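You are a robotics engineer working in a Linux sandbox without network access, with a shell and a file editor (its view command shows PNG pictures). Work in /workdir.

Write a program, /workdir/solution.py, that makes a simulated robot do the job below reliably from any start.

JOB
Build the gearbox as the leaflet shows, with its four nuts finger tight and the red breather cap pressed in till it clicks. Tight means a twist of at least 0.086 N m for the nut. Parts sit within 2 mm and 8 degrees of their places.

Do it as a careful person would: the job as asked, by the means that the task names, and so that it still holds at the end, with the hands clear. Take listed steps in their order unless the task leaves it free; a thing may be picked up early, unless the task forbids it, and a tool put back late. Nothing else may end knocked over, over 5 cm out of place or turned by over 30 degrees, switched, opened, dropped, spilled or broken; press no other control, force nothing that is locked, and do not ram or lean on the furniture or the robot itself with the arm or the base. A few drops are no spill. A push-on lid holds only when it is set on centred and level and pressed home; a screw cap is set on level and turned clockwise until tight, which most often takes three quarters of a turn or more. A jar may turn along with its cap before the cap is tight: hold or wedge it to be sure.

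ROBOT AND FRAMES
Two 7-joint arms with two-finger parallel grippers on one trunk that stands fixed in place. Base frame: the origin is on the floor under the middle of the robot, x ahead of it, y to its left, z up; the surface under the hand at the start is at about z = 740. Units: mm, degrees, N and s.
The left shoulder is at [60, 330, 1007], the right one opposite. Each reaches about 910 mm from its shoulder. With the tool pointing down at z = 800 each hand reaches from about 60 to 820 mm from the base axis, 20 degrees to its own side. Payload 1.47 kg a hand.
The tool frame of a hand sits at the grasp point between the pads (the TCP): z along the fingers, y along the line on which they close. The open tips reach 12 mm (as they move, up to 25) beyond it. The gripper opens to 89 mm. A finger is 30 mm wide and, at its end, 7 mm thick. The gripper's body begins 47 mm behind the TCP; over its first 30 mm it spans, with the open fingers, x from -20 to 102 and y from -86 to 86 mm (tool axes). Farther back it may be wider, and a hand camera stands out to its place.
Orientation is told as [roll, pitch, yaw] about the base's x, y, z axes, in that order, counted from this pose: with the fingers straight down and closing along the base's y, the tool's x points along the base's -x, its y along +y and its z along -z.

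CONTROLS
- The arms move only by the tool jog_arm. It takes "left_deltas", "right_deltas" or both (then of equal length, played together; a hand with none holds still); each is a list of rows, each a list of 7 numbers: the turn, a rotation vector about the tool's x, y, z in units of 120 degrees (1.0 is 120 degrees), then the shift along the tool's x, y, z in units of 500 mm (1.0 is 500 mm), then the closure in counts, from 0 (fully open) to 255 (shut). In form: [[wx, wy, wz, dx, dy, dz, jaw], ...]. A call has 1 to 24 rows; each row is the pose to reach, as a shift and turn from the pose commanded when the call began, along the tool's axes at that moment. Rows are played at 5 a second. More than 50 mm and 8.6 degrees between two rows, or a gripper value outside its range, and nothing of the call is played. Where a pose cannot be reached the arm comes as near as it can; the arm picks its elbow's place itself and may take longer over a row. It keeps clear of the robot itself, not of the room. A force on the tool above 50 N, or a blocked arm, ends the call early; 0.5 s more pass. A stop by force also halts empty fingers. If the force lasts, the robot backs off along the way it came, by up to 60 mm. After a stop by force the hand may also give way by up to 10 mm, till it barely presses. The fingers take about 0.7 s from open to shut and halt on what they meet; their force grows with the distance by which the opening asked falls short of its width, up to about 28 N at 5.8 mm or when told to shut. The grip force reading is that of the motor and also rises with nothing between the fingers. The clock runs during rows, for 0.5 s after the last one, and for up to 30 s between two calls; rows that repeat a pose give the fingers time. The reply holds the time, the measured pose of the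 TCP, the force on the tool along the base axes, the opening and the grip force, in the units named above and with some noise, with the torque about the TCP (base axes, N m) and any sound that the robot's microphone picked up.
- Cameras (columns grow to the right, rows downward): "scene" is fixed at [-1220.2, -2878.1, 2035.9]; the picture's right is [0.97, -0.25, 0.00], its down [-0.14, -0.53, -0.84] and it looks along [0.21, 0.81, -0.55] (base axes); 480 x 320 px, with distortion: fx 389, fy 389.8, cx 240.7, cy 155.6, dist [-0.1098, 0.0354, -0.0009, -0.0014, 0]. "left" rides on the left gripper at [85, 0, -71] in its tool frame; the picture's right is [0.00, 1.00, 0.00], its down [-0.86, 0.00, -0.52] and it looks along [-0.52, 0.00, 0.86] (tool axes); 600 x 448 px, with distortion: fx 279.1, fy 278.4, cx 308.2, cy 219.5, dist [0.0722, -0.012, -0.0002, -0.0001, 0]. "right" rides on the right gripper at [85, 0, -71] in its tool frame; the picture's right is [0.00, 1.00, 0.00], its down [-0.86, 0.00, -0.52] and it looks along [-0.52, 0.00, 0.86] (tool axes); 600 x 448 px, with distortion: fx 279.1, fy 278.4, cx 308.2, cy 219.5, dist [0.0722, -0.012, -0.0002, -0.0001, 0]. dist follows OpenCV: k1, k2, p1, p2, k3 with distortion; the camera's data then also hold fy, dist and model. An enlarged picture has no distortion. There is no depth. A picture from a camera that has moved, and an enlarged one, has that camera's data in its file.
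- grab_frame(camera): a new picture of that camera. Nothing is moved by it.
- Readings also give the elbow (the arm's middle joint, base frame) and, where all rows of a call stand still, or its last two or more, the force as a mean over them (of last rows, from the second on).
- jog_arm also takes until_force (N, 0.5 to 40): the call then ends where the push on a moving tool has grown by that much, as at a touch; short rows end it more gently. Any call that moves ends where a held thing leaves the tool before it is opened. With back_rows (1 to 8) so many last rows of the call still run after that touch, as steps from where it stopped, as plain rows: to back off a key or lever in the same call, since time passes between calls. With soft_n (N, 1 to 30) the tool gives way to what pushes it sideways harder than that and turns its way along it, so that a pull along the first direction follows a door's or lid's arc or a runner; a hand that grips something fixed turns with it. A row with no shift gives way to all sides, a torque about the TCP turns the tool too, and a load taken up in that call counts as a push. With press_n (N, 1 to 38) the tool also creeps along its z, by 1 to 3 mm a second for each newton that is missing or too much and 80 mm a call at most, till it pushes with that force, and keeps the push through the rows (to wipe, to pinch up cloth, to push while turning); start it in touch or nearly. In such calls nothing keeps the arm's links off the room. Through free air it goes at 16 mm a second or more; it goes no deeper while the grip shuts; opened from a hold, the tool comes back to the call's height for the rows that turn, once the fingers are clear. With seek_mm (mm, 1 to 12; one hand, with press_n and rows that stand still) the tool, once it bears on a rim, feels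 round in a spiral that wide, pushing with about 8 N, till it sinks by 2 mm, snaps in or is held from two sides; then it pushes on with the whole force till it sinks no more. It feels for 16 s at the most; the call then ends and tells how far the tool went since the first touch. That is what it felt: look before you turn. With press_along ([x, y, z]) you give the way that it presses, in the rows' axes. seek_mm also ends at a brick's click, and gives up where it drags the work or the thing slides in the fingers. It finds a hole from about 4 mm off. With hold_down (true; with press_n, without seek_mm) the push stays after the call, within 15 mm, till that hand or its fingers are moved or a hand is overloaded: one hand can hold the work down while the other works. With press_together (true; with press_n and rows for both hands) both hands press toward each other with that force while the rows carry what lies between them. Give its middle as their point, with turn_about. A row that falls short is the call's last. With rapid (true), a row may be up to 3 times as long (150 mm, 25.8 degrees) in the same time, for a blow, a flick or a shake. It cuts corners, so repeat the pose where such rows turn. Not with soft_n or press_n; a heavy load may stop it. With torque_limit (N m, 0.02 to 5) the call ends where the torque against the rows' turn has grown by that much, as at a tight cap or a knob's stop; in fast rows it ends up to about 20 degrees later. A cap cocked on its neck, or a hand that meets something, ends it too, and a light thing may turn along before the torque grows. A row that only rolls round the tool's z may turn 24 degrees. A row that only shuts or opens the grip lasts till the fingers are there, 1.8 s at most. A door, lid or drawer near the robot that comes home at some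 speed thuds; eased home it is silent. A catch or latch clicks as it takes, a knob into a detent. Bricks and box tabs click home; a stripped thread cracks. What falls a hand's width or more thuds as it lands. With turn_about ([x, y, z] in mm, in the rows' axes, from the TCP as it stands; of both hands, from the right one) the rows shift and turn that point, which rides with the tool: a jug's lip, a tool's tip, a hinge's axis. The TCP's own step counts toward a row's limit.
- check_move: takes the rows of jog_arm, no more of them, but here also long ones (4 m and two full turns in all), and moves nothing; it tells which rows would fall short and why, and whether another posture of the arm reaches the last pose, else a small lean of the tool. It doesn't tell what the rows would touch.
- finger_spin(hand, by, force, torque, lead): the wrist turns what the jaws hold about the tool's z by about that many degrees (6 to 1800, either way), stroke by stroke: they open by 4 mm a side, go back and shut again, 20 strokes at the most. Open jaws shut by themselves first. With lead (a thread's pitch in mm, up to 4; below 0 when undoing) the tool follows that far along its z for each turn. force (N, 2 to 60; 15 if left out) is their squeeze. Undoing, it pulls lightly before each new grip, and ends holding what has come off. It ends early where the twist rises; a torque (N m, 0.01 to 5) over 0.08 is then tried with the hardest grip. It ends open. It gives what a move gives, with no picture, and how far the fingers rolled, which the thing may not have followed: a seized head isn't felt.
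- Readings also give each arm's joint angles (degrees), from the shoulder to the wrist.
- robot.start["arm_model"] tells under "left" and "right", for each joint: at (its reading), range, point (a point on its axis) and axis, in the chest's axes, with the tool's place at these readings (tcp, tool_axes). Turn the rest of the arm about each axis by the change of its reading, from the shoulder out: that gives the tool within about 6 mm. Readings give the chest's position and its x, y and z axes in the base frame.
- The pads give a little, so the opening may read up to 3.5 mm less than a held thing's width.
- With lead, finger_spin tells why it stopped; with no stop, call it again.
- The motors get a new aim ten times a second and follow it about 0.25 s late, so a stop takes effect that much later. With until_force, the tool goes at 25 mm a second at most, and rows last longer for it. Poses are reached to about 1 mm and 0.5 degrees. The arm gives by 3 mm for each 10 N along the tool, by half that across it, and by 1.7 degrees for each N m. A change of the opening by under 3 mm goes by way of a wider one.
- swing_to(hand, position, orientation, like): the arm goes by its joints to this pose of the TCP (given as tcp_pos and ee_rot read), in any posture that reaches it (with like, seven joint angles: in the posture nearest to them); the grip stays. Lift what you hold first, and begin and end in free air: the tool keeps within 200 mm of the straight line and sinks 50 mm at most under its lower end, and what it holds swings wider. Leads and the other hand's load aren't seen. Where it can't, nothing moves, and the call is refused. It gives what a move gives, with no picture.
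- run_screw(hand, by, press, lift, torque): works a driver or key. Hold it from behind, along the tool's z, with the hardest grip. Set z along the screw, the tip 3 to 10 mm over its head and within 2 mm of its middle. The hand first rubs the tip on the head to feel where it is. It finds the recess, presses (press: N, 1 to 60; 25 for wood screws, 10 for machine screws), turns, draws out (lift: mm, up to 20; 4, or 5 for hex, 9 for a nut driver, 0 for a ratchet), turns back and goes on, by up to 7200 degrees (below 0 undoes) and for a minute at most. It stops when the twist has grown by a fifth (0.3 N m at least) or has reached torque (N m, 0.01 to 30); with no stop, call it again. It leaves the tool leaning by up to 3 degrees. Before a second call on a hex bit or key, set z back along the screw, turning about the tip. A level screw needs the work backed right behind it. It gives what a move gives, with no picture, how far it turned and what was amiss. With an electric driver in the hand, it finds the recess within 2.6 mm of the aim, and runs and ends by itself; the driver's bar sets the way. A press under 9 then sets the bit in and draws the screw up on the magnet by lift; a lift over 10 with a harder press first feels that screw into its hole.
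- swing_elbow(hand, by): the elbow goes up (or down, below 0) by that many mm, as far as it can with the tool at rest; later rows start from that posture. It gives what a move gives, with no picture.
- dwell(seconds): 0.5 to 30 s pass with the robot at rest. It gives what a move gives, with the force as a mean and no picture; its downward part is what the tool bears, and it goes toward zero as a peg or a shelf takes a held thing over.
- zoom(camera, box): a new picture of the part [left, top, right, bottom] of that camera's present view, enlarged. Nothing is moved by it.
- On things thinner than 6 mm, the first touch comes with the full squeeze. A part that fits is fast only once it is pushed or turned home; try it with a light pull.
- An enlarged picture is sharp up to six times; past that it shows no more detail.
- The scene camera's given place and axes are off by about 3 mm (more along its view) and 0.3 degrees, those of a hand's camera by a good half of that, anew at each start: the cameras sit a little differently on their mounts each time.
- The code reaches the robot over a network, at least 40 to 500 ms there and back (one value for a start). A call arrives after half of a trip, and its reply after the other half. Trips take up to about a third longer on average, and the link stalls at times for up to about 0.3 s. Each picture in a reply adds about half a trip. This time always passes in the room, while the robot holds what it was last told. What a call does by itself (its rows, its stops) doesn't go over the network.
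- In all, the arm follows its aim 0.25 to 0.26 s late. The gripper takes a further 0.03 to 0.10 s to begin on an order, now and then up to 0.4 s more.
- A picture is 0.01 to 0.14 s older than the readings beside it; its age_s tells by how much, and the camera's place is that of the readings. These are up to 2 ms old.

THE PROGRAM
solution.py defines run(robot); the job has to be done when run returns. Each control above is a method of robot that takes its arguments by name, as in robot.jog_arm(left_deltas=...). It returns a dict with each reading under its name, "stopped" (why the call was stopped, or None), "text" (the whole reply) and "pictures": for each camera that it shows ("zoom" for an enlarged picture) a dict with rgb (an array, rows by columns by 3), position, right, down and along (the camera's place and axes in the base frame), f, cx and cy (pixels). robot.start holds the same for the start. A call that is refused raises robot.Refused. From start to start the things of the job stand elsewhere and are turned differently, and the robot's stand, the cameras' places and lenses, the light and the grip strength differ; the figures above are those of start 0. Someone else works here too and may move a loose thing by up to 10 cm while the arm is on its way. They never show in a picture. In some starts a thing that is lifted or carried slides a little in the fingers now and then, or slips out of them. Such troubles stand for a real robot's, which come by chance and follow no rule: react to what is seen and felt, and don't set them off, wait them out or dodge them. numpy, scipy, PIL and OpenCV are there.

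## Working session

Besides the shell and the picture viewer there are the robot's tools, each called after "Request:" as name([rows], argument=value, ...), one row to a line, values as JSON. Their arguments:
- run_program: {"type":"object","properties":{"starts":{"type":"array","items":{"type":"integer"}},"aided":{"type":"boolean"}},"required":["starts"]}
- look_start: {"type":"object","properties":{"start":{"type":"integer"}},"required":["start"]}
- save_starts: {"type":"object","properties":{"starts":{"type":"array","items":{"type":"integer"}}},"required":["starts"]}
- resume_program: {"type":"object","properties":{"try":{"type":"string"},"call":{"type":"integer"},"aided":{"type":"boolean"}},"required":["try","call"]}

Start 0 reads:
clock: 0.0
left_tcp_pos: [423.0, 188.0, 1013.8]
left_ee_rot: [0.0, 0.0, 0.0]
left_wrist_force: [0.3, 0.1, 0.1]
left_ft_torque: [-0.02, 0.02, 0.01]
left_width: 88.6
left_gripper_force: 0.0
left_joint angles: [38.6, -17.6, -15.2, 126.5, -4.8, 70.6, -154.4]
left_elbow: [35.9, 364.6, 1303.2]
right_tcp_pos: [414.6, -205.8, 1089.5]
right_ee_rot: [0.0, 0.0, 0.0]
right_wrist_force: [0.2, 0.6, 0.3]
right_ft_torque: [0.0, 0.0, -0.01]
right_width: 88.9
right_gripper_force: 0.0
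right_joint angles: [81.6, -32.4, -45.9, 115.5, -22.7, 88.5, -138.7]
right_elbow: [79.2, -461.2, 1273.1]
chest position: [-0.1, 0.1, 1006.9]
chest axes: [[1.0, -0.0002, 0.0], [0.0002, 1.0, 0.0], [0.0, 0.0, 1.0]]
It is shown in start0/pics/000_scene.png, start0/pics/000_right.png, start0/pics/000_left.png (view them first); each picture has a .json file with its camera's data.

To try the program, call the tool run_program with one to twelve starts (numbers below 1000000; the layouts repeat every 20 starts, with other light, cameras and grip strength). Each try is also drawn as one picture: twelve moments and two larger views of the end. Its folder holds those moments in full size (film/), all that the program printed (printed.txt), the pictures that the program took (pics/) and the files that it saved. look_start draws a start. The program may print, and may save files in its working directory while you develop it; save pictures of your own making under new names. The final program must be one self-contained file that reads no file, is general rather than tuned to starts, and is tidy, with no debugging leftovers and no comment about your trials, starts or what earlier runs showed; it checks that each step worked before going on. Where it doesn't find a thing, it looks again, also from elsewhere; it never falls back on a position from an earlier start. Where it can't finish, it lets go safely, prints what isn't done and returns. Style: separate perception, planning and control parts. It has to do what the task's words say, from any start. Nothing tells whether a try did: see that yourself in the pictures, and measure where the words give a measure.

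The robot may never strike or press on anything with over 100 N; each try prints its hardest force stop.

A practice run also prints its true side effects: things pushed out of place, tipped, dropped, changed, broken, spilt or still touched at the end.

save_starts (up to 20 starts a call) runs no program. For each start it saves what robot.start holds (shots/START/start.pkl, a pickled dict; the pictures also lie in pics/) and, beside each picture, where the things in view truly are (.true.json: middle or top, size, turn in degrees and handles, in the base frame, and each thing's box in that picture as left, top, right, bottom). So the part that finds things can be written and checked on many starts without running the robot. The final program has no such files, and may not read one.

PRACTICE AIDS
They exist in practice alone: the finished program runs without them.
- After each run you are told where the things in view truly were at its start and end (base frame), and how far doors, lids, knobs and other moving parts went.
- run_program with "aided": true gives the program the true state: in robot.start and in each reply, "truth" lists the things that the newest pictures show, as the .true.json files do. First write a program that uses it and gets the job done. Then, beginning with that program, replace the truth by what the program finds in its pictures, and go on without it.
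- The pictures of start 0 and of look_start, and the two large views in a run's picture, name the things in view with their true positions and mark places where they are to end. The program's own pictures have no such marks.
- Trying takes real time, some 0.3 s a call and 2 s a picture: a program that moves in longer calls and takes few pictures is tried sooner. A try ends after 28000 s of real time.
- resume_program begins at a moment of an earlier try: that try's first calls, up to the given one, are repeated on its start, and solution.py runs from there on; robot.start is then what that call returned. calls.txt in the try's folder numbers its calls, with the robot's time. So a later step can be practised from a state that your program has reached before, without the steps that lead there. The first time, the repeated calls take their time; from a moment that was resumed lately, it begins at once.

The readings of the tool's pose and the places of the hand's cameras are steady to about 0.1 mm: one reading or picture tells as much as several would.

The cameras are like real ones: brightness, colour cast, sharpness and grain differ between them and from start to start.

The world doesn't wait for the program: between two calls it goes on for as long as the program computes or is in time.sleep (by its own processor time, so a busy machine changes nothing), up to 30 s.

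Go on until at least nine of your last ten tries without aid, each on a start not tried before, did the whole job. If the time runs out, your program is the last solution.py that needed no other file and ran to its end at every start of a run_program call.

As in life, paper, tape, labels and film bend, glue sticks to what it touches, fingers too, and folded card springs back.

```bash
cd /workdir; ls -laR . | head -50; cat start0/pics/*.json; nproc; free -g; python3 -c "import cv2,scipy,numpy;print(cv2.__version__,scipy.__version__,numpy.__version__)"; python3 --version
```

```text
.:
total 16
drwxr-xr-x  4 agent agent 4096 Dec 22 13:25 .
drwxr-xr-x 22 root  root  4096 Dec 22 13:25 ..
drwxr-xr-x  2 agent agent 4096 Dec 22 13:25 pics
drwxr-xr-x  3 agent agent 4096 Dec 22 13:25 start0

./pics:
total 8
drwxr-xr-x 2 agent agent 4096 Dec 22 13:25 .
drwxr-xr-x 4 agent agent 4096 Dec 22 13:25 ..

./start0:
total 12
drwxr-xr-x 3 agent agent 4096 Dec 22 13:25 .
drwxr-xr-x 4 agent agent 4096 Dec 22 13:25 ..
drwxr-xr-x 2 agent agent 4096 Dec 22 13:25 pics

./start0/pics:
total 896
drwxr-xr-x 2 agent agent   4096 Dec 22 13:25 .
drwxr-xr-x 3 agent agent   4096 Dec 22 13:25 ..
-rw-r--r-- 1 agent agent    271 Jan  1  1970 000_left.json
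-rw-r--r-- 1 agent agent 315451 Jan  1  1970 000_left.png
-rw-r--r-- 1 agent agent    271 Jan  1  1970 000_right.json
-rw-r--r-- 1 agent agent 342494 Jan  1  1970 000_right.png
-rw-r--r-- 1 agent agent    280 Jan  1  1970 000_scene.json
-rw-r--r-- 1 agent agent 231926 Jan  1  1970 000_scene.png
{"position": [337.6, 188.2, 1085.4], "right": [0.0002, 1.0, -0.0006], "down": [0.8566, 0.0001, 0.516], "along": [0.516, -0.0006, -0.8566], "f": 279.1, "cx": 308.2, "cy": 219.5, "fy": 278.4, "dist": [0.0722, -0.012, -0.0002, -0.0001, 0], "model": "radial", "age_s": 0.049}{"position": [329.6, -206.7, 1160.4], "right": [0.0, 1.0, -0.0007], "down": [0.8565, 0.0002, 0.5163], "along": [0.5163, -0.0006, -0.8565], "f": 279.1, "cx": 308.2, "cy": 219.5, "fy": 278.4, "dist": [0.0722, -0.012, -0.0002, -0.0001, 0], "model": "radial", "age_s": 0.021}{"position": [-1220.2, -2878.1, 2035.9], "right": [0.9683, -0.2497, 0.0], "down": [-0.1365, -0.5293, -0.8374], "along": [0.2091, 0.8109, -0.5466], "f": 389.0, "cx": 240.7, "cy": 155.6, "fy": 389.8, "dist": [-0.1098, 0.0354, -0.0009, -0.0014, 0], "model": "radial", "age_s": 0.103}2
               total        used        free      shared  buff/cache   available
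Mem:               3           0           3           0           0           3
Swap:              0           0           0
4.12.0 1.16.1 2.3.5
Python 3.13.15
```

View /workdir/start0/pics/000_scene.png

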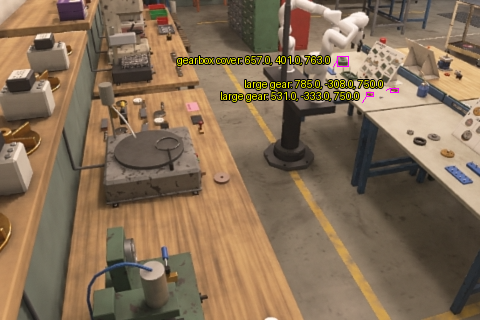

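View /workdir/start0/pics/000_right.png

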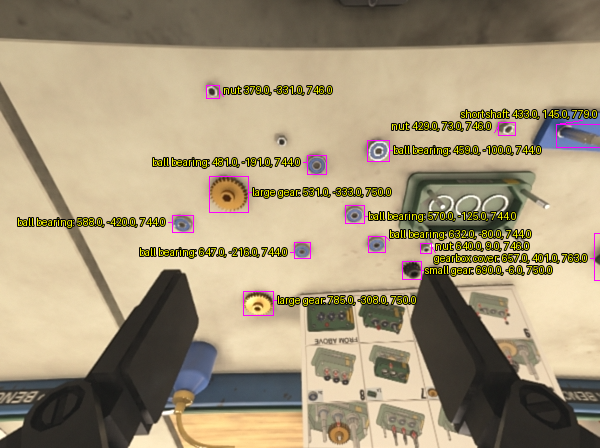

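View /workdir/start0/pics/000_left.png

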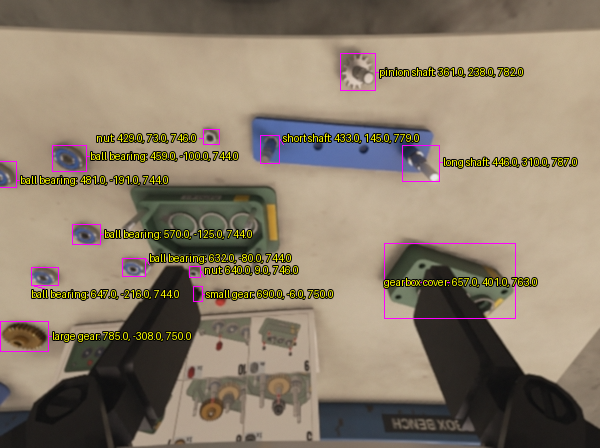

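Request:
save_starts(starts=[0,1,2,3,4,5,6,7,8,9,10,11,12,13,14,15,16,17,18,19])

```text
shots/0: start.pkl, pics/000_scene.true.json, pics/000_right.true.json, pics/000_left.true.json
shots/1: start.pkl, pics/000_scene.true.json, pics/000_right.true.json, pics/000_left.true.json
shots/2: start.pkl, pics/000_scene.true.json, pics/000_right.true.json, pics/000_left.true.json
shots/3: start.pkl, pics/000_scene.true.json, pics/000_right.true.json, pics/000_left.true.json
shots/4: start.pkl, pics/000_scene.true.json, pics/000_right.true.json, pics/000_left.true.json
shots/5: start.pkl, pics/000_scene.true.json, pics/000_right.true.json, pics/000_left.true.json
shots/6: start.pkl, pics/000_scene.true.json, pics/000_right.true.json, pics/000_left.true.json
shots/7: start.pkl, pics/000_scene.true.json, pics/000_right.true.json, pics/000_left.true.json
shots/8: start.pkl, pics/000_scene.true.json, pics/000_right.true.json, pics/000_left.true.json
shots/9: start.pkl, pics/000_scene.true.json, pics/000_right.true.json, pics/000_left.true.json
shots/10: start.pkl, pics/000_scene.true.json, pics/000_right.true.json, pics/000_left.true.json
shots/11: start.pkl, pics/000_scene.true.json, pics/000_right.true.json, pics/000_left.true.json
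shots/12: start.pkl, pics/000_scene.true.json, pics/000_right.true.json, pics/000_left.true.json
shots/13: start.pkl, pics/000_scene.true.json, pics/000_right.true.json, pics/000_left.true.json
shots/14: start.pkl, pics/000_scene.true.json, pics/000_right.true.json, pics/000_left.true.json
shots/15: start.pkl, pics/000_scene.true.json, pics/000_right.true.json, pics/000_left.true.json
shots/16: start.pkl, pics/000_scene.true.json, pics/000_right.true.json, pics/000_left.true.json
shots/17: start.pkl, pics/000_scene.true.json, pics/000_right.true.json, pics/000_left.true.json
shots/18: start.pkl, pics/000_scene.true.json, pics/000_right.true.json, pics/000_left.true.json
shots/19: start.pkl, pics/000_scene.true.json, pics/000_right.true.json, pics/000_left.true.json
```

Request:
look_start(start=1)

```text
clock: 0.0
left_tcp_pos: [409.7, 215.1, 1042.9]
left_ee_rot: [0.0, 0.0, 0.0]
left_wrist_force: [0.1, 0.0, 0.1]
left_ft_torque: [0.0, -0.01, 0.04]
left_width: 88.8
left_gripper_force: 0.0
left_joint angles: [37.6, -22.6, -16.2, 125.8, -6.3, 76.2, -155.9]
left_elbow: [18.5, 379.3, 1299.2]
right_tcp_pos: [423.5, -186.7, 1036.2]
right_ee_rot: [0.0, 0.0, 0.0]
right_wrist_force: [0.0, 0.1, 0.3]
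right_ft_torque: [-0.02, -0.01, 0.01]
right_width: 88.9
right_gripper_force: 0.1
right_joint angles: [81.3, -28.4, -48.6, 122.1, -21.4, 78.4, -139.2]
right_elbow: [82.2, -442.7, 1279.6]
chest position: [0.0, 0.0, 1007.2]
chest axes: [[1.0, -0.0002, 0.0], [0.0002, 1.0, 0.0], [0.0, 0.0, 1.0]]
pictures: runs/002_start1/pics/000_scene.png, runs/002_start1/pics/000_right.png, runs/002_start1/pics/000_left.png
```

```bash
cd /workdir; cat shots/0/pics/000_right.true.json; echo; cat shots/0/pics/000_left.true.json; echo; cat shots/0/pics/000_scene.true.json; python3 -c "
import pickle
d=pickle.load(open('shots/0/start.pkl','rb'))
for k,v in d.items():
    if k=='pictures':
        for c,p in v.items(): print(c,{a:(b if a!='rgb' else b.shape) for a,b in p.items()})
    else: print(k,repr(v))
"
```

```text
{"time_s": 0.0, "things": [{"name": "ball bearing", "centre": [647.0, -216.0, 744.0], "size": [30.0, 30.0, 9.0], "yaw": 9.0, "tilt": 0, "foot_top_z": [740.0, 749.0], "box": [294, 242, 310, 258]}, {"name": "ball bearing", "centre": [632.0, -80.0, 744.0], "size": [30.0, 30.0, 9.0], "yaw": -167.0, "tilt": 0, "foot_top_z": [740.0, 749.0], "box": [368, 236, 385, 252]}, {"name": "ball bearing", "centre": [459.0, -100.0, 744.0], "size": [30.0, 30.0, 9.0], "yaw": -138.0, "tilt": 0, "foot_top_z": [740.0, 749.0], "box": [367, 140, 389, 161]}, {"name": "ball bearing", "centre": [570.0, -125.0, 744.0], "size": [30.0, 30.0, 9.0], "yaw": -53.0, "tilt": 0, "foot_top_z": [740.0, 749.0], "box": [345, 205, 364, 223]}, {"name": "ball bearing", "centre": [588.0, -420.0, 744.0], "size": [30.0, 30.0, 9.0], "yaw": -32.0, "tilt": 0, "foot_top_z": [740.0, 749.0], "box": [172, 215, 193, 232]}, {"name": "ball bearing", "centre": [481.0, -191.0, 744.0], "size": [30.0, 30.0, 9.0], "yaw": -95.0, "tilt": 0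, "foot_top_z": [740.0, 749.0], "box": [307, 155, 326, 174]}, {"name": "pinion shaft", "centre": [361.0, 238.0, 782.0], "size": [32.0, 31.0, 85.0], "yaw": 67.0, "tilt": 0, "foot_top_z": [740.0, 825.0]}, {"name": "short shaft", "centre": [433.0, 145.0, 779.0], "size": [17.0, 17.0, 69.0], "yaw": -94.0, "tilt": 0, "foot_top_z": [745.0, 814.0], "box": [556, 124, 609, 147]}, {"name": "long shaft", "centre": [446.0, 310.0, 787.0], "size": [17.0, 17.0, 85.0], "yaw": -94.0, "tilt": 0, "foot_top_z": [745.0, 830.0]}, {"name": "large gear", "centre": [785.0, -308.0, 750.0], "size": [59.0, 59.0, 20.0], "yaw": 35.0, "tilt": 0, "foot_top_z": [740.0, 761.0], "box": [243, 291, 273, 315]}, {"name": "small gear", "centre": [690.0, -6.0, 750.0], "size": [32.0, 31.0, 20.0], "yaw": 174.0, "tilt": 0, "foot_top_z": [740.0, 761.0], "box": [402, 261, 421, 279]}, {"name": "large gear", "centre": [531.0, -333.0, 750.0], "size": [59.0, 59.0, 20.0], "yaw": 146.0, "tilt": 0, "foot_top_z": [740.0, 761.0], "box": [209, 176, 248, 212]}, {"name": "gearbox cover", "centre": [657.0, 401.0, 763.0], "size": [160.0, 90.0, 47.0], "yaw": -110.0, "tilt": 0, "foot_top_z": [740.0, 787.0], "box": [594, 233, 626, 280]}, {"name": "nut", "centre": [429.0, 73.0, 746.0], "size": [15.0, 13.0, 12.0], "yaw": -173.0, "tilt": 0, "foot_top_z": [740.0, 752.0], "box": [498, 122, 515, 135]}, {"name": "nut", "centre": [640.0, 9.0, 746.0], "size": [15.0, 13.0, 12.0], "yaw": 50.0, "tilt": 0, "foot_top_z": [740.0, 752.0], "box": [420, 243, 431, 253]}, {"name": "nut", "centre": [379.0, -331.0, 746.0], "size": [15.0, 13.0, 12.0], "yaw": -11.0, "tilt": 0, "foot_top_z": [740.0, 752.0], "box": [206, 85, 219, 98]}]}
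{"time_s": 0.0, "things": [{"name": "ball bearing", "centre": [647.0, -216.0, 744.0], "size": [30.0, 30.0, 9.0], "yaw": 9.0, "tilt": 0, "foot_top_z": [740.0, 749.0], "box": [31, 267, 58, 285]}, {"name": "ball bearing", "centre": [632.0, -80.0, 744.0], "size": [30.0, 30.0, 9.0], "yaw": -167.0, "tilt": 0, "foot_top_z": [740.0, 749.0], "box": [122, 258, 145, 276]}, {"name": "ball bearing", "centre": [459.0, -100.0, 744.0], "size": [30.0, 30.0, 9.0], "yaw": -138.0, "tilt": 0, "foot_top_z": [740.0, 749.0], "box": [52, 145, 86, 171]}, {"name": "ball bearing", "centre": [570.0, -125.0, 744.0], "size": [30.0, 30.0, 9.0], "yaw": -53.0, "tilt": 0, "foot_top_z": [740.0, 749.0], "box": [72, 224, 100, 244]}, {"name": "ball bearing", "centre": [588.0, -420.0, 744.0], "size": [30.0, 30.0, 9.0], "yaw": -32.0, "tilt": 0, "foot_top_z": [740.0, 749.0]}, {"name": "ball bearing", "centre": [481.0, -191.0, 744.0], "size": [30.0, 30.0, 9.0], "yaw": -95.0, "tilt": 0, "foot_top_z": [740.0, 749.0], "box": [-10, 161, 16, 187]}, {"name": "pinion shaft", "centre": [361.0, 238.0, 782.0], "size": [32.0, 31.0, 85.0], "yaw": 67.0, "tilt": 0, "foot_top_z": [740.0, 825.0], "box": [340, 53, 375, 90]}, {"name": "short shaft", "centre": [433.0, 145.0, 779.0], "size": [17.0, 17.0, 69.0], "yaw": -94.0, "tilt": 0, "foot_top_z": [745.0, 814.0], "box": [260, 135, 279, 163]}, {"name": "long shaft", "centre": [446.0, 310.0, 787.0], "size": [17.0, 17.0, 85.0], "yaw": -94.0, "tilt": 0, "foot_top_z": [745.0, 830.0], "box": [402, 145, 439, 181]}, {"name": "large gear", "centre": [785.0, -308.0, 750.0], "size": [59.0, 59.0, 20.0], "yaw": 35.0, "tilt": 0, "foot_top_z": [740.0, 761.0], "box": [0, 321, 48, 351]}, {"name": "small gear", "centre": [690.0, -6.0, 750.0], "size": [32.0, 31.0, 20.0], "yaw": 174.0, "tilt": 0, "foot_top_z":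 [740.0, 761.0], "box": [193, 286, 202, 301]}, {"name": "large gear", "centre": [531.0, -333.0, 750.0], "size": [59.0, 59.0, 20.0], "yaw": 146.0, "tilt": 0, "foot_top_z": [740.0, 761.0]}, {"name": "gearbox cover", "centre": [657.0, 401.0, 763.0], "size": [160.0, 90.0, 47.0], "yaw": -110.0, "tilt": 0, "foot_top_z": [740.0, 787.0], "box": [384, 243, 515, 318]}, {"name": "nut", "centre": [429.0, 73.0, 746.0], "size": [15.0, 13.0, 12.0], "yaw": -173.0, "tilt": 0, "foot_top_z": [740.0, 752.0], "box": [203, 129, 219, 144]}, {"name": "nut", "centre": [640.0, 9.0, 746.0], "size": [15.0, 13.0, 12.0], "yaw": 50.0, "tilt": 0, "foot_top_z": [740.0, 752.0], "box": [189, 266, 200, 277]}, {"name": "nut", "centre": [379.0, -331.0, 746.0], "size": [15.0, 13.0, 12.0], "yaw": -11.0, "tilt": 0, "foot_top_z": [740.0, 752.0]}]}
{"time_s": 0.0, "things": [{"name": "ball bearing", "centre": [647.0, -216.0, 744.0], "size": [30.0, 30.0, 9.0], "yaw": 9.0, "tilt": 0, "foot_top_z": [740.0, 749.0]}, {"name": "ball bearing", "centre": [632.0, -80.0, 744.0], "size": [30.0, 30.0, 9.0], "yaw": -167.0, "tilt": 0, "foot_top_z": [740.0, 749.0]}, {"name": "ball bearing", "centre": [459.0, -100.0, 744.0], "size": [30.0, 30.0, 9.0], "yaw": -138.0, "tilt": 0, "foot_top_z": [740.0, 749.0]}, {"name": "ball bearing", "centre": [570.0, -125.0, 744.0], "size": [30.0, 30.0, 9.0], "yaw": -53.0, "tilt": 0, "foot_top_z": [740.0, 749.0]}, {"name": "ball bearing", "centre": [588.0, -420.0, 744.0], "size": [30.0, 30.0, 9.0], "yaw": -32.0, "tilt": 0, "foot_top_z": [740.0, 749.0]}, {"name": "ball bearing", "centre": [481.0, -191.0, 744.0], "size": [30.0, 30.0, 9.0], "yaw": -95.0, "tilt": 0, "foot_top_z": [740.0, 749.0]}, {"name": "pinion shaft", "centre": [361.0, 238.0, 782.0], "size": [32.0, 31.0, 85.0], "yaw": 67.0, "tilt":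 0, "foot_top_z": [740.0, 825.0]}, {"name": "short shaft", "centre": [433.0, 145.0, 779.0], "size": [17.0, 17.0, 69.0], "yaw": -94.0, "tilt": 0, "foot_top_z": [745.0, 814.0]}, {"name": "long shaft", "centre": [446.0, 310.0, 787.0], "size": [17.0, 17.0, 85.0], "yaw": -94.0, "tilt": 0, "foot_top_z": [745.0, 830.0]}, {"name": "large gear", "centre": [785.0, -308.0, 750.0], "size": [59.0, 59.0, 20.0], "yaw": 35.0, "tilt": 0, "foot_top_z": [740.0, 761.0], "box": [390, 88, 398, 92]}, {"name": "small gear", "centre": [690.0, -6.0, 750.0], "size": [32.0, 31.0, 20.0], "yaw": 174.0, "tilt": 0, "foot_top_z": [740.0, 761.0]}, {"name": "large gear", "centre": [531.0, -333.0, 750.0], "size": [59.0, 59.0, 20.0], "yaw": 146.0, "tilt": 0, "foot_top_z": [740.0, 761.0], "box": [366, 92, 373, 96]}, {"name": "gearbox cover", "centre": [657.0, 401.0, 763.0], "size": [160.0, 90.0, 47.0], "yaw": -110.0, "tilt": 0, "foot_top_z": [740.0, 787.0], "box": [337, 56, 348, 66]}, {"name": "nut", "centre": [429.0, 73.0, 746.0], "size": [15.0, 13.0, 12.0], "yaw": -173.0, "tilt": 0, "foot_top_z": [740.0, 752.0]}, {"name": "nut", "centre": [640.0, 9.0, 746.0], "size": [15.0, 13.0, 12.0], "yaw": 50.0, "tilt": 0, "foot_top_z": [740.0, 752.0]}, {"name": "nut", "centre": [379.0, -331.0, 746.0], "size": [15.0, 13.0, 12.0], "yaw": -11.0, "tilt": 0, "foot_top_z": [740.0, 752.0]}]}stopped None
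text 'clock: 0.0\nleft_tcp_pos: [423.0, 188.0, 1013.8]\nleft_ee_rot: [0.0, 0.0, 0.0]\nleft_wrist_force: [0.3, 0.1, 0.1]\nleft_ft_torque: [-0.02, 0.02, 0.01]\nleft_width: 88.6\nleft_gripper_force: 0.0\nleft_joint angles: [38.6, -17.6, -15.2, 126.5, -4.8, 70.6, -154.4]\nleft_elbow: [35.9, 364.6, 1303.2]\nright_tcp_pos: [414.6, -205.8, 1089.5]\nright_ee_rot: [0.0, 0.0, 0.0]\nright_wrist_force: [0.2, 0.6, 0.3]\nright_ft_torque: [0.0, 0.0, -0.01]\nright_width: 88.9\nright_gripper_force: 0.0\nright_joint angles: [81.6, -32.4, -45.9, 115.5, -22.7, 88.5, -138.7]\nright_elbow: [79.2, -461.2, 1273.1]\nchest position: [-0.1, 0.1, 1006.9]\nchest axes: [[1.0, -0.0002, 0.0], [0.0002, 1.0, 0.0], [0.0, 0.0, 1.0]]'
clock 0.0
left_tcp_pos [423.0, 188.0, 1013.8]
left_ee_rot [0.0, 0.0, 0.0]
left_wrist_force [0.3, 0.1, 0.1]
left_ft_torque [-0.02, 0.02, 0.01]
left_width 88.6
left_gripper_force 0.0
left_joint angles [38.6, -17.6, -15.2, 126.5, -4.8, 70.6, -154.4]
left_elbow [35.9, 364.6, 1303.2]
right_tcp_pos [414.6, -205.8, 1089.5]
right_ee_rot [0.0, 0.0, 0.0]
right_wrist_force [0.2, 0.6, 0.3]
right_ft_torque [0.0, 0.0, -0.01]
right_width 88.9
right_gripper_force 0.0
right_joint angles [81.6, -32.4, -45.9, 115.5, -22.7, 88.5, -138.7]
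right_elbow [79.2, -461.2, 1273.1]
chest position [-0.1, 0.1, 1006.9]
chest axes [[1.0, -0.0002, 0.0], [0.0002, 1.0, 0.0], [0.0, 0.0, 1.0]]
scene {'position': array([-1220.2, -2878.1,  2035.9]), 'right': array([ 0.9683, -0.2497,  0.    ]), 'down': array([-0.1365, -0.5293, -0.8374]), 'along': array([ 0.2091,  0.8109, -0.5466]), 'f': 389.0, 'cx': 240.7, 'cy': 155.6, 'fy': 389.8, 'dist': array([-0.1098,  0.0354, -0.0009, -0.0014,  0.    ]), 'model': 'radial', 'age_s': 0.103, 'rgb': (320, 480, 3)}
right {'position': array([ 329.6, -206.7, 1160.4]), 'right': array([ 0.e+00,  1.e+00, -7.e-04]), 'down': array([8.565e-01, 2.000e-04, 5.163e-01]), 'along': array([ 5.163e-01, -6.000e-04, -8.565e-01]), 'f': 279.1, 'cx': 308.2, 'cy': 219.5, 'fy': 278.4, 'dist': array([ 0.0722, -0.012 , -0.0002, -0.0001,  0.    ]), 'model': 'radial', 'age_s': 0.021, 'rgb': (448, 600, 3)}
left {'position': array([ 337.6,  188.2, 1085.4]), 'right': array([ 2.e-04,  1.e+00, -6.e-04]), 'down': array([8.566e-01, 1.000e-04, 5.160e-01]), 'along': array([ 5.160e-01, -6.000e-04, -8.566e-01]), 'f': 279.1, 'cx': 308.2, 'cy': 219.5, 'fy': 278.4, 'dist': array([ 0.0722, -0.012 , -0.0002, -0.0001,  0.    ]), 'model': 'radial', 'age_s': 0.049, 'rgb': (448, 600, 3)}
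arm_model {'left': {'at': [38.55, -17.6, -15.22, 126.48, -4.83, 70.6, -154.39], 'range': [[-175.0, 175.0], [-116.0, 118.0], [-175.0, 175.0], [-3.0, 181.0], [-175.0, 175.0], [-95.0, 178.0], [-175.0, 175.0]], 'point': [[60.0, 330.0, 0.0], [60.0, 330.0, 0.0], [-9.3, 385.2, 279.3], [37.1, 365.9, 294.6], [354.3, 221.0, 253.7], [354.3, 221.0, 253.7], [422.8, 188.1, 156.7]], 'axis': [[0.0, 0.0, -1.0], [0.6232, 0.782, 0.0], [0.2364, -0.1884, -0.9532], [0.4057, 0.9106, -0.0794], [-0.8505, 0.4079, 0.3322], [0.4324, 0.9017, 0.0], [0.0, 0.0, 1.0]], 'slides': [False, False, False, False, False, False, False], 'tcp': [422.8, 188.1, 6.9], 'tool_axes': [[-1.0, 0.0002, 0.0], [0.0002, 1.0, 0.0], [0.0, 0.0, -1.0]]}, 'right': {'at': [81.63, -32.44, -45.86, 115.54, -22.65, 88.46, -138.73], 'range': [[-175.0, 175.0], [-116.0, 118.0], [-175.0, 175.0], [-3.0, 181.0], [-175.0, 175.0], [-95.0, 178.0], [-175.0, 175.0]], 'point': [[60.0, -330.0, 0.0], [60.0, -330.0, 0.0], [37.1, -485.5, 247.3], [78.9, -460.5, 266.9], [357.4, -255.9, 329.2], [357.4, -255.9, 329.2], [414.5, -205.7, 232.2]], 'axis': [[0.0, 0.0, 1.0], [-0.9893, 0.1456, 0.0], [-0.0781, -0.5307, 0.8439], [-0.6008, 0.7006, 0.385], [0.7515, 0.6592, -0.0268], [-0.6594, 0.7518, 0.0], [0.0001, 0.0, -1.0]], 'slides': [False, False, False, False, False, False, False], 'tcp': [414.5, -205.7, 82.4], 'tool_axes': [[-1.0, 0.0002, -0.0001], [0.0002, 1.0, 0.0], [0.0001, 0.0, -1.0]]}}
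```

View /workdir/runs/002_start1/pics/000_right.png

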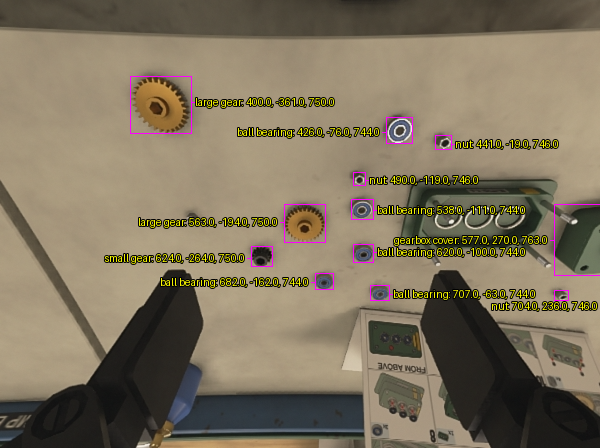

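View /workdir/runs/002_start1/pics/000_left.png

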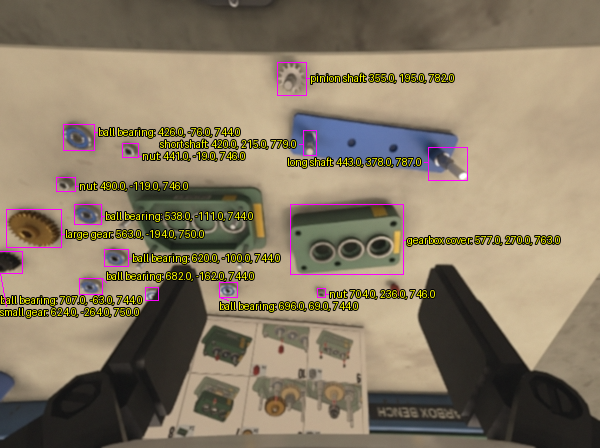

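```bash
cd /workdir; mkdir -p dev view; cat > dev/montage.py <<'E'
import pickle,cv2,numpy as np,json
def ortho(p,z=745,x0=250,x1=950,y0=-600,y1=600,s=1.0):
    xs=np.arange(x0,x1,s); ys=np.arange(y0,y1,s)
    X,Y=np.meshgrid(xs,ys,indexing='ij')
    P=np.stack([X,Y,np.full_like(X,z)],-1)-p['position']
    a=P@p['right'];b=P@p['down'];c=P@p['along']
    a=a/c;b=b/c;r2=a*a+b*b;k=p['dist']
    d=1+k[0]*r2+k[1]*r2*r2
    u=p['f']*a*d+p['cx'];v=p['fy']*b*d+p['cy']
    u[r2>2.5]=-10
    return cv2.remap(p['rgb'],u.astype('f4'),v.astype('f4'),cv2.INTER_LINEAR)
ims=[]
for s in range(20):
    d=pickle.load(open(f'shots/{s}/start.pkl','rb'))
    im=np.hstack([d['pictures']['right']['rgb'],d['pictures']['left']['rgb']]).copy()
    cv2.putText(im,str(s),(10,30),0,1,(255,255,0),2)
    ims.append(im)
for k in range(5):
    cv2.imwrite(f'view/m{k}.png',np.vstack(ims[4*k:4*k+4])[...,::-1])
import collections
allp=collections.defaultdict(list)
for s in range(20):
    th={}
    for c in ['left','right','scene']:
        for t in json.load(open(f'shots/{s}/pics/000_{c}.true.json'))['things']:
            th[(t['name'],tuple(t['centre']))]=t
    print(s,dict(collections.Counter(k[0] for k in th)))
    for k,t in th.items(): allp[k[0]].append(t['centre']+t['size']+[t['yaw'],t['tilt']]+t['foot_top_z'])
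np.set_printoptions(suppress=True,linewidth=200)
for k,v in allp.items():
    v=np.array(v);print(k,v.min(0),v.max(0))
print(np.array(allp['gearbox cover']))
E
python3 dev/montage.py
```

```text
0 {'ball bearing': 6, 'pinion shaft': 1, 'short shaft': 1, 'long shaft': 1, 'large gear': 2, 'small gear': 1, 'gearbox cover': 1, 'nut': 3}
1 {'ball bearing': 6, 'pinion shaft': 1, 'short shaft': 1, 'long shaft': 1, 'large gear': 2, 'small gear': 1, 'gearbox cover': 1, 'nut': 3}
2 {'ball bearing': 6, 'pinion shaft': 1, 'short shaft': 1, 'long shaft': 1, 'large gear': 2, 'small gear': 1, 'gearbox cover': 1, 'nut': 3}
3 {'ball bearing': 6, 'pinion shaft': 1, 'short shaft': 1, 'long shaft': 1, 'large gear': 2, 'small gear': 1, 'gearbox cover': 1, 'nut': 3}
4 {'ball bearing': 6, 'pinion shaft': 1, 'short shaft': 1, 'long shaft': 1, 'large gear': 2, 'small gear': 1, 'gearbox cover': 1, 'nut': 3}
5 {'ball bearing': 6, 'pinion shaft': 1, 'large gear': 2, 'small gear': 1, 'gearbox cover': 1, 'nut': 4, 'breather cap': 1}
6 {'ball bearing': 6, 'pinion shaft': 1, 'short shaft': 1, 'long shaft': 1, 'large gear': 2, 'small gear': 1, 'gearbox cover': 1, 'nut': 3}
7 {'ball bearing': 6, 'pinion shaft': 1, 'short shaft': 1, 'long shaft': 1, 'large gear': 2, 'small gear': 1, 'gearbox cover': 1, 'nut': 3}
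8 {'ball bearing': 6, 'pinion shaft': 1, 'short shaft': 1, 'long shaft': 1, 'large gear': 2, 'small gear': 1, 'gearbox cover': 1, 'nut': 3}
9 {'ball bearing': 1, 'short shaft': 1, 'long shaft': 1, 'large gear': 2, 'small gear': 1, 'gearbox cover': 1, 'nut': 2, 'breather cap': 1, 'shaft block': 1, 'gear case': 1, 'leaflet': 1}
10 {'ball bearing': 6, 'pinion shaft': 1, 'short shaft': 1, 'long shaft': 1, 'large gear': 2, 'small gear': 1, 'gearbox cover': 1, 'nut': 2, 'breather cap': 1}
11 {'ball bearing': 6, 'pinion shaft': 1, 'short shaft': 1, 'large gear': 2, 'small gear': 1, 'gearbox cover': 1, 'nut': 4}
12 {'ball bearing': 6, 'pinion shaft': 1, 'short shaft': 1, 'long shaft': 1, 'large gear': 2, 'small gear': 1, 'gearbox cover': 1, 'nut': 3}
13 {'ball bearing': 4, 'pinion shaft': 1, 'short shaft': 1, 'long shaft': 1, 'large gear': 2, 'small gear': 1, 'gearbox cover': 1, 'nut': 4, 'gear case': 1}
14 {'ball bearing': 6, 'pinion shaft': 1, 'short shaft': 1, 'long shaft': 1, 'large gear': 2, 'small gear': 1, 'gearbox cover': 1, 'nut': 3}
15 {'ball bearing': 6, 'pinion shaft': 1, 'short shaft': 1, 'long shaft': 1, 'large gear': 2, 'small gear': 1, 'gearbox cover': 1, 'nut': 3}
16 {'ball bearing': 6, 'pinion shaft': 1, 'short shaft': 1, 'long shaft': 1, 'large gear': 2, 'small gear': 1, 'gearbox cover': 1, 'nut': 3}
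17 {'ball bearing': 6, 'pinion shaft': 1, 'short shaft': 1, 'long shaft': 1, 'large gear': 2, 'small gear': 1, 'gearbox cover': 1, 'nut': 3}
18 {'ball bearing': 6, 'pinion shaft': 1, 'short shaft': 1, 'long shaft': 1, 'large gear': 2, 'small gear': 1, 'gearbox cover': 1, 'nut': 3}
19 {'ball bearing': 5, 'pinion shaft': 1, 'short shaft': 1, 'long shaft': 1, 'large gear': 2, 'small gear': 1, 'gearbox cover': 1, 'nut': 2, 'breather cap': 1, 'shaft block': 1}
ball bearing [ 279. -558.  744.   30.   30.    9. -174.    0.  740.  749.] [833. 159. 744.  30.  30.   9. 175.   0. 740. 749.]
pinion shaft [ 242.  -18.  782.   32.   31.   85. -180.    0.  740.  825.] [608. 440. 782.  32.  31.  85. 166.   0. 740. 825.]
short shaft [ 294.  -51.  779.   17.   17.   69. -122.    0.  745.  814.] [508. 317. 779.  17.  17.  69. -77.   0. 745. 814.]
long shaft [ 276.  228.  787.   17.   17.   85. -122.    0.  745.  830.] [547. 470. 787.  17.  17.  85. -77.   0. 745. 830.]
large gear [ 224. -469.  750.   59.   59.   20. -167.    0.  740.  761.] [794.  28. 750.  59.  59.  20. 172.   0. 740. 761.]
small gear [ 290. -369.  750.   32.   31.   20. -177.    0.  740.  761.] [701.  28. 750.  32.  31.  20. 178.   0. 740. 761.]
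gearbox cover [ 458.  111.  763.  160.   90.   47. -174.    0.  740.  787.] [686. 441. 763. 160.  90.  47. 159.   0. 740. 787.]
nut [ 240. -490.  746.   15.   13.   12. -173.    0.  740.  752.] [742. 236. 746.  15.  13.  12. 175.   0. 740. 752.]
breather cap [250. 135. 751.  16.  16.  22.  56.   0. 740. 762.] [471. 345. 751.  16.  16.  22. 122.   0. 740. 762.]
shaft block [318. 146. 746. 210.  50.  13. -87.   0. 740. 753.] [394. 222. 746. 210.  50.  13. -77.   0. 740. 753.]
gear case [400. -50. 778. 190. 110.  75. -90.   0. 740. 815.] [400. -50. 778. 190. 110.  75. -90.   0. 740. 815.]
leaflet [ 721. -138.  873.  420.  193.  265. -100.    0.  740. 1005.] [ 721. -138.  873.  420.  193.  265. -100.    0.  740. 1005.]
[[ 657.  401.  763.  160.   90.   47. -110.    0.  740.  787.]
 [ 577.  270.  763.  160.   90.   47.  -83.    0.  740.  787.]
 [ 604.  250.  763.  160.   90.   47.  155.    0.  740.  787.]
 [ 595.  413.  763.  160.   90.   47.   15.    0.  740.  787.]
 [ 580.  314.  763.  160.   90.   47. -174.    0.  740.  787.]
 [ 613.  338.  763.  160.   90.   47.  159.    0.  740.  787.]
 [ 686.  247.  763.  160.   90.   47. -152.    0.  740.  787.]
 [ 620.  274.  763.  160.   90.   47.   81.    0.  740.  787.]
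 [ 530.  229.  763.  160.   90.   47.  114.    0.  740.  787.]
 [ 569.  274.  763.  160.   90.   47. -137.    0.  740.  787.]
 [ 458.  248.  763.  160.   90.   47.   45.    0.  740.  787.]
 [ 528.  113.  763.  160.   90.   47.   35.    0.  740.  787.]
 [ 608.  204.  763.  160.   90.   47.   80.    0.  740.  787.]
 [ 469.  202.  763.  160.   90.   47.  133.    0.  740.  787.]
 [ 535.  256.  763.  160.   90.   47.  -88.    0.  740.  787.]
 [ 678.  280.  763.  160.   90.   47.   95.    0.  740.  787.]
 [ 495.  231.  763.  160.   90.   47.  -19.    0.  740.  787.]
 [ 658.  441.  763.  160.   90.   47.  -83.    0.  740.  787.]
 [ 584.  345.  763.  160.   90.   47.   -1.    0.  740.  787.]
 [ 509.  111.  763.  160.   90.   47.   90.    0.  740.  787.]]
```

View /workdir/view/m0.png

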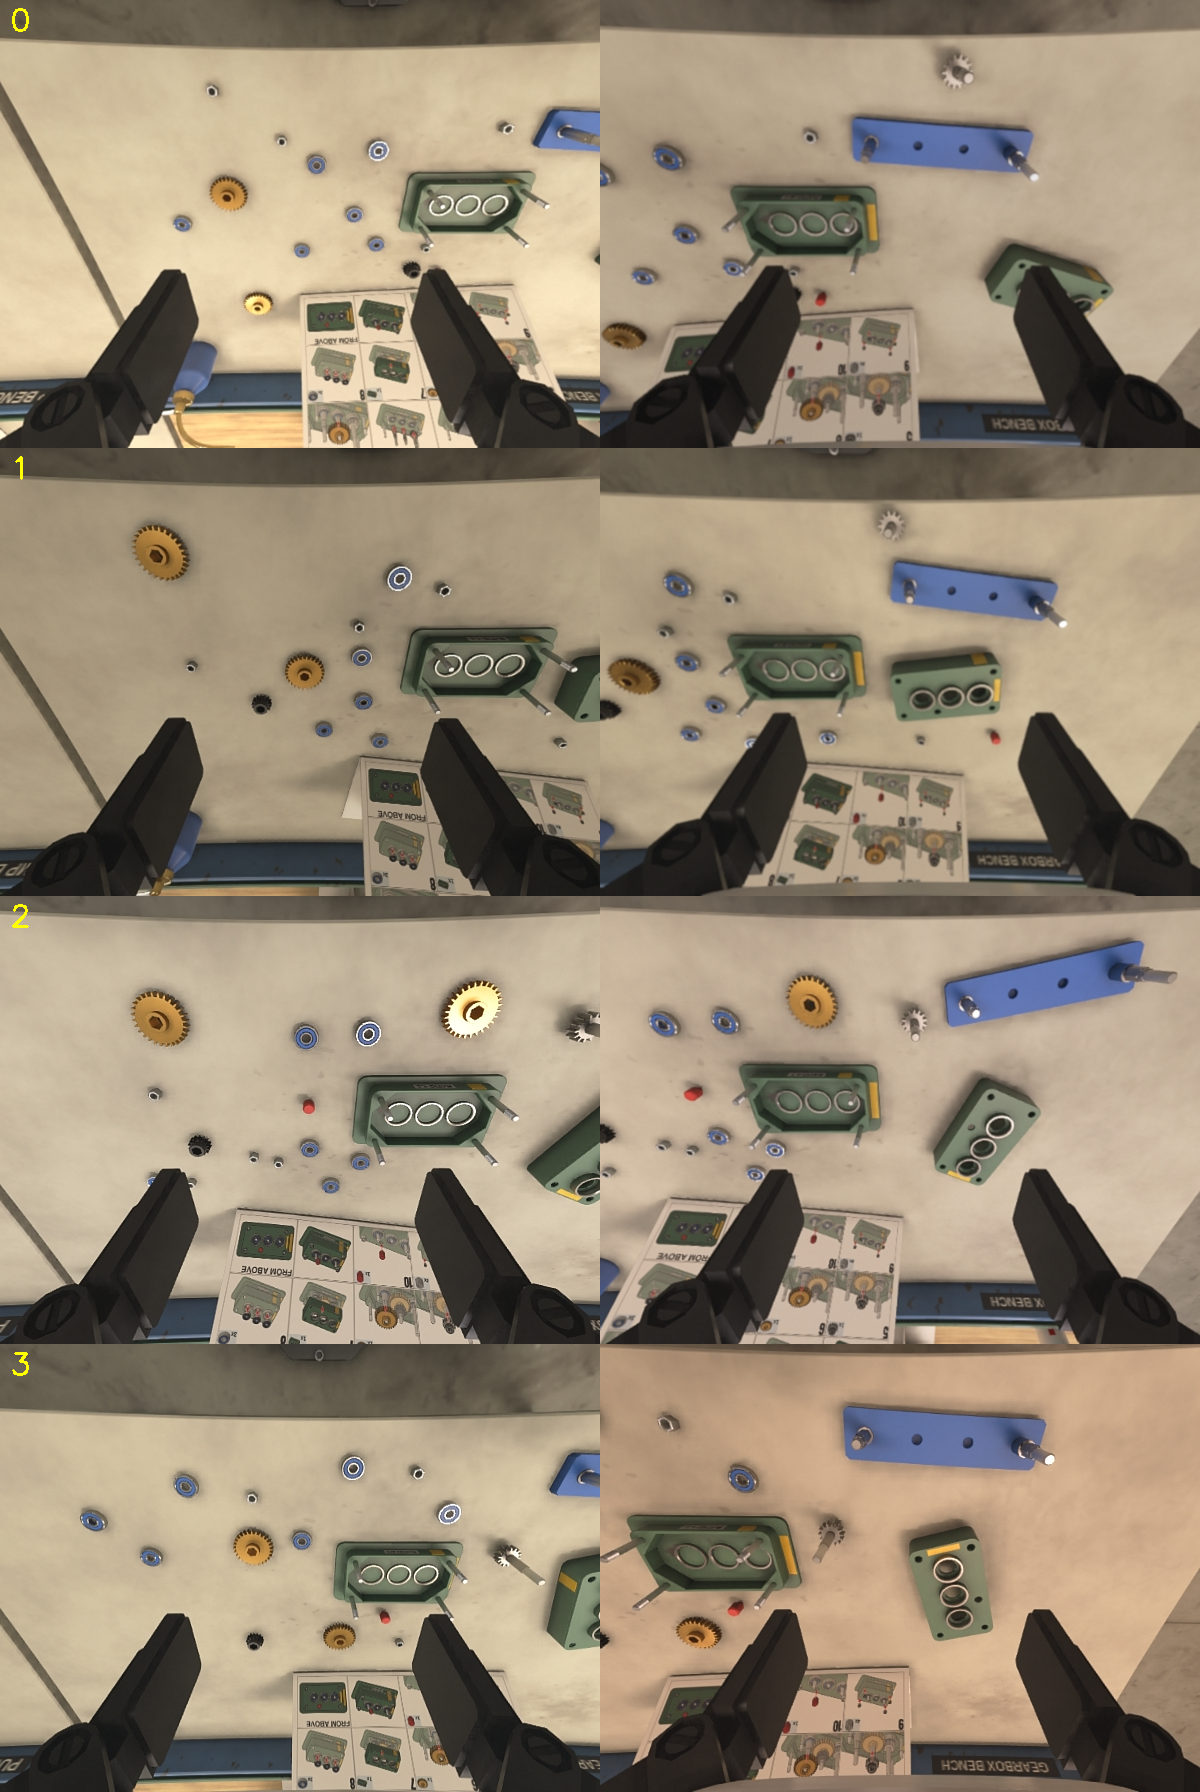

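```bash
cd /workdir; cat > dev/montage2.py <<'E'
import pickle,cv2,numpy as np,json
def ortho(p,z=745,x0=150,x1=950,y0=-650,y1=650,s=2.5):
    xs=np.arange(x0,x1,s); ys=np.arange(y0,y1,s)
    X,Y=np.meshgrid(xs,ys,indexing='ij')
    P=np.stack([X,Y,np.full_like(X,z)],-1)-p['position']
    a=P@p['right'];b=P@p['down'];c=P@p['along']
    a=a/c;b=b/c;r2=a*a+b*b;k=p['dist']
    d=1+k[0]*r2+k[1]*r2*r2
    u=p['f']*a*d+p['cx'];v=p['fy']*b*d+p['cy']
    u[r2>2.5]=-10
    return cv2.remap(p['rgb'],u.astype('f4'),v.astype('f4'),cv2.INTER_LINEAR)
ims=[]
for s in range(20):
    d=pickle.load(open(f'shots/{s}/start.pkl','rb'))
    a=ortho(d['pictures']['right']);b=ortho(d['pictures']['left'])
    w=a.shape[1]//2
    im=np.hstack([a[:,:w],b[:,w:]]).copy()
    cv2.putText(im,str(s),(10,30),0,1,(255,255,0),2)
    ims.append(im)
    print(s,d['left_tcp_pos'],d['right_tcp_pos'],d['chest position'],d['chest axes'][0],[ (round(d['pictures'][c]['f'],1),d['pictures'][c]['cx'],d['pictures'][c]['cy'],d['pictures'][c]['dist'][:2].tolist()) for c in ('left',)], d['pictures']['scene']['position'],(d['pictures']['left']['position']-d['left_tcp_pos']).round(1))
cv2.imwrite(f'view/m0.png',np.vstack([np.hstack(ims[4*k:4*k+4]) for k in range(5)])[...,::-1])
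E
python3 dev/montage2.py
```

```text
0 [423.0, 188.0, 1013.8] [414.6, -205.8, 1089.5] [-0.1, 0.1, 1006.9] [1.0, -0.0002, 0.0] [(279.1, 308.2, 219.5, [0.0722, -0.012])] [-1220.2 -2878.1  2035.9] [-85.4   0.2  71.6]
1 [409.7, 215.1, 1042.9] [423.5, -186.7, 1036.2] [0.0, 0.0, 1007.2] [1.0, -0.0002, 0.0] [(279.1, 308.2, 219.5, [0.0722, -0.012])] [-775.5 2952.3 2219.8] [-85.1   0.6  71.4]
2 [441.9, 137.7, 1043.5] [433.6, -161.5, 1017.9] [-0.1, -0.1, 1006.9] [1.0, -0.0002, 0.0] [(279.1, 308.2, 219.5, [0.0722, -0.012])] [-644.5 2137.5 2326.7] [-85.2   0.1  71.3]
3 [446.3, 352.3, 1009.2] [389.7, -39.5, 1052.8] [-0.0, -0.2, 1007.1] [1.0, 0.0, 0.0] [(279.1, 308.2, 219.5, [0.0722, -0.012])] [-347.1 1977.7 1609.6] [-85.6   0.3  71.5]
4 [399.8, 233.0, 1037.3] [440.7, -141.2, 1035.0] [-0.0, -0.0, 1007.0] [1.0, -0.0002, 0.0] [(279.1, 308.2, 219.5, [0.0722, -0.012])] [  17.5 1098.  1527.3] [-85.3   0.   71.6]
5 [575.0, 323.7, 1025.9] [446.9, -120.1, 1043.6] [0.0, -0.0, 1006.9] [1.0, 0.0, 0.0] [(279.1, 308.2, 219.5, [0.0722, -0.012])] [-873.  1075.4 1876. ] [-85.   -0.5  71.2]
6 [419.9, 194.3, 1067.7] [439.5, -144.9, 1004.5] [0.1, 0.0, 1007.1] [1.0, -0.0002, 0.0] [(279.1, 308.2, 219.5, [0.0722, -0.012])] [ -984.9 -2868.7  2214.1] [-85.2  -0.3  71.5]
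7 [439.5, 144.8, 1019.4] [439.7, -144.8, 1056.9] [0.0, 0.1, 1007.1] [1.0, -0.0002, 0.0] [(279.1, 308.2, 219.5, [0.0722, -0.012])] [-1001.1 -3471.4  1621.7] [-84.9  -0.3  71.2]
8 [374.0, 116.5, 1073.5] [566.0, -284.0, 986.2] [0.0, -0.0, 1007.0] [1.0, -0.0002, 0.0] [(279.1, 308.2, 219.5, [0.0722, -0.012])] [ -82.4 1364.4 1689.7] [-85.6  -0.4  71.2]
9 [468.3, 183.2, 987.2] [459.6, -242.3, 982.9] [-0.2, 0.1, 1007.0] [1.0, -0.0002, 0.0] [(279.1, 308.2, 219.5, [0.0722, -0.012])] [-327.6 2869.1 2298. ] [-85.    0.3  71.3]
10 [379.5, 264.9, 1084.8] [449.0, -112.2, 1023.3] [-0.2, -0.0, 1007.1] [1.0, -0.0002, 0.0] [(279.1, 308.2, 219.5, [0.0722, -0.012])] [-3.4400e+01  7.0000e-01  1.4906e+03] [-84.8  -0.1  71.7]
11 [461.7, 32.7, 984.4] [379.1, -264.9, 1084.8] [0.0, 0.1, 1006.9] [1.0, -0.0002, 0.0] [(279.1, 308.2, 219.5, [0.0722, -0.012])] [-1288.8 -3587.9  1758.4] [-84.9  -0.1  71.4]
12 [417.8, 199.1, 1052.0] [421.0, -192.8, 1084.3] [0.1, 0.1, 1007.0] [1.0, -0.0002, 0.0] [(279.1, 308.2, 219.5, [0.0722, -0.012])] [-389.7 1913.9 1637.6] [-85.2  -0.3  71.5]
13 [459.8, 53.5, 1017.9] [450.6, -375.6, 1035.5] [0.1, 0.1, 1006.9] [1.0, 0.0, 0.0] [(279.1, 308.2, 219.5, [0.0722, -0.012])] [ 201.5  981.3 1609.2] [-84.7   0.1  71.8]
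14 [442.9, 134.8, 1025.6] [482.1, -329.7, 1019.8] [0.0, 0.1, 1007.0] [1.0, -0.0002, 0.0] [(279.1, 308.2, 219.5, [0.0722, -0.012])] [-256.9 1789.  1722.1] [-85.2   0.1  71.3]
15 [462.3, 217.7, 1046.9] [400.8, -231.4, 1053.3] [-0.0, -0.1, 1007.0] [1.0, -0.0002, 0.0] [(279.1, 308.2, 219.5, [0.0722, -0.012])] [-1127.7 -3039.7  1958.3] [-84.7   0.2  71.7]
16 [390.3, 32.0, 1053.1] [442.2, -326.7, 1022.7] [0.0, -0.0, 1007.1] [1.0, -0.0002, 0.0] [(279.1, 308.2, 219.5, [0.0722, -0.012])] [  78.3  941.9 1516. ] [-85.   -0.1  71.6]
17 [463.9, 340.8, 996.7] [457.7, -68.6, 1017.9] [-0.0, -0.1, 1007.0] [1.0, -0.0002, 0.0] [(279.1, 308.2, 219.5, [0.0722, -0.012])] [-611.6 2013.6 1671.7] [-85.3  -0.1  71.5]
18 [385.4, 369.4, 1056.6] [457.1, -72.6, 1031.4] [-0.0, 0.1, 1007.1] [1.0, -0.0002, 0.0] [(279.1, 308.2, 219.5, [0.0722, -0.012])] [  72.1 1528.  1521.9] [-84.8   0.2  71.4]
19 [378.2, 101.8, 1071.8] [474.8, -308.2, 1025.8] [0.0, -0.1, 1007.1] [1.0, -0.0002, 0.0] [(279.1, 308.2, 219.5, [0.0722, -0.012])] [-268.5 1338.1 1604.9] [-84.8  -0.3  71.6]
```

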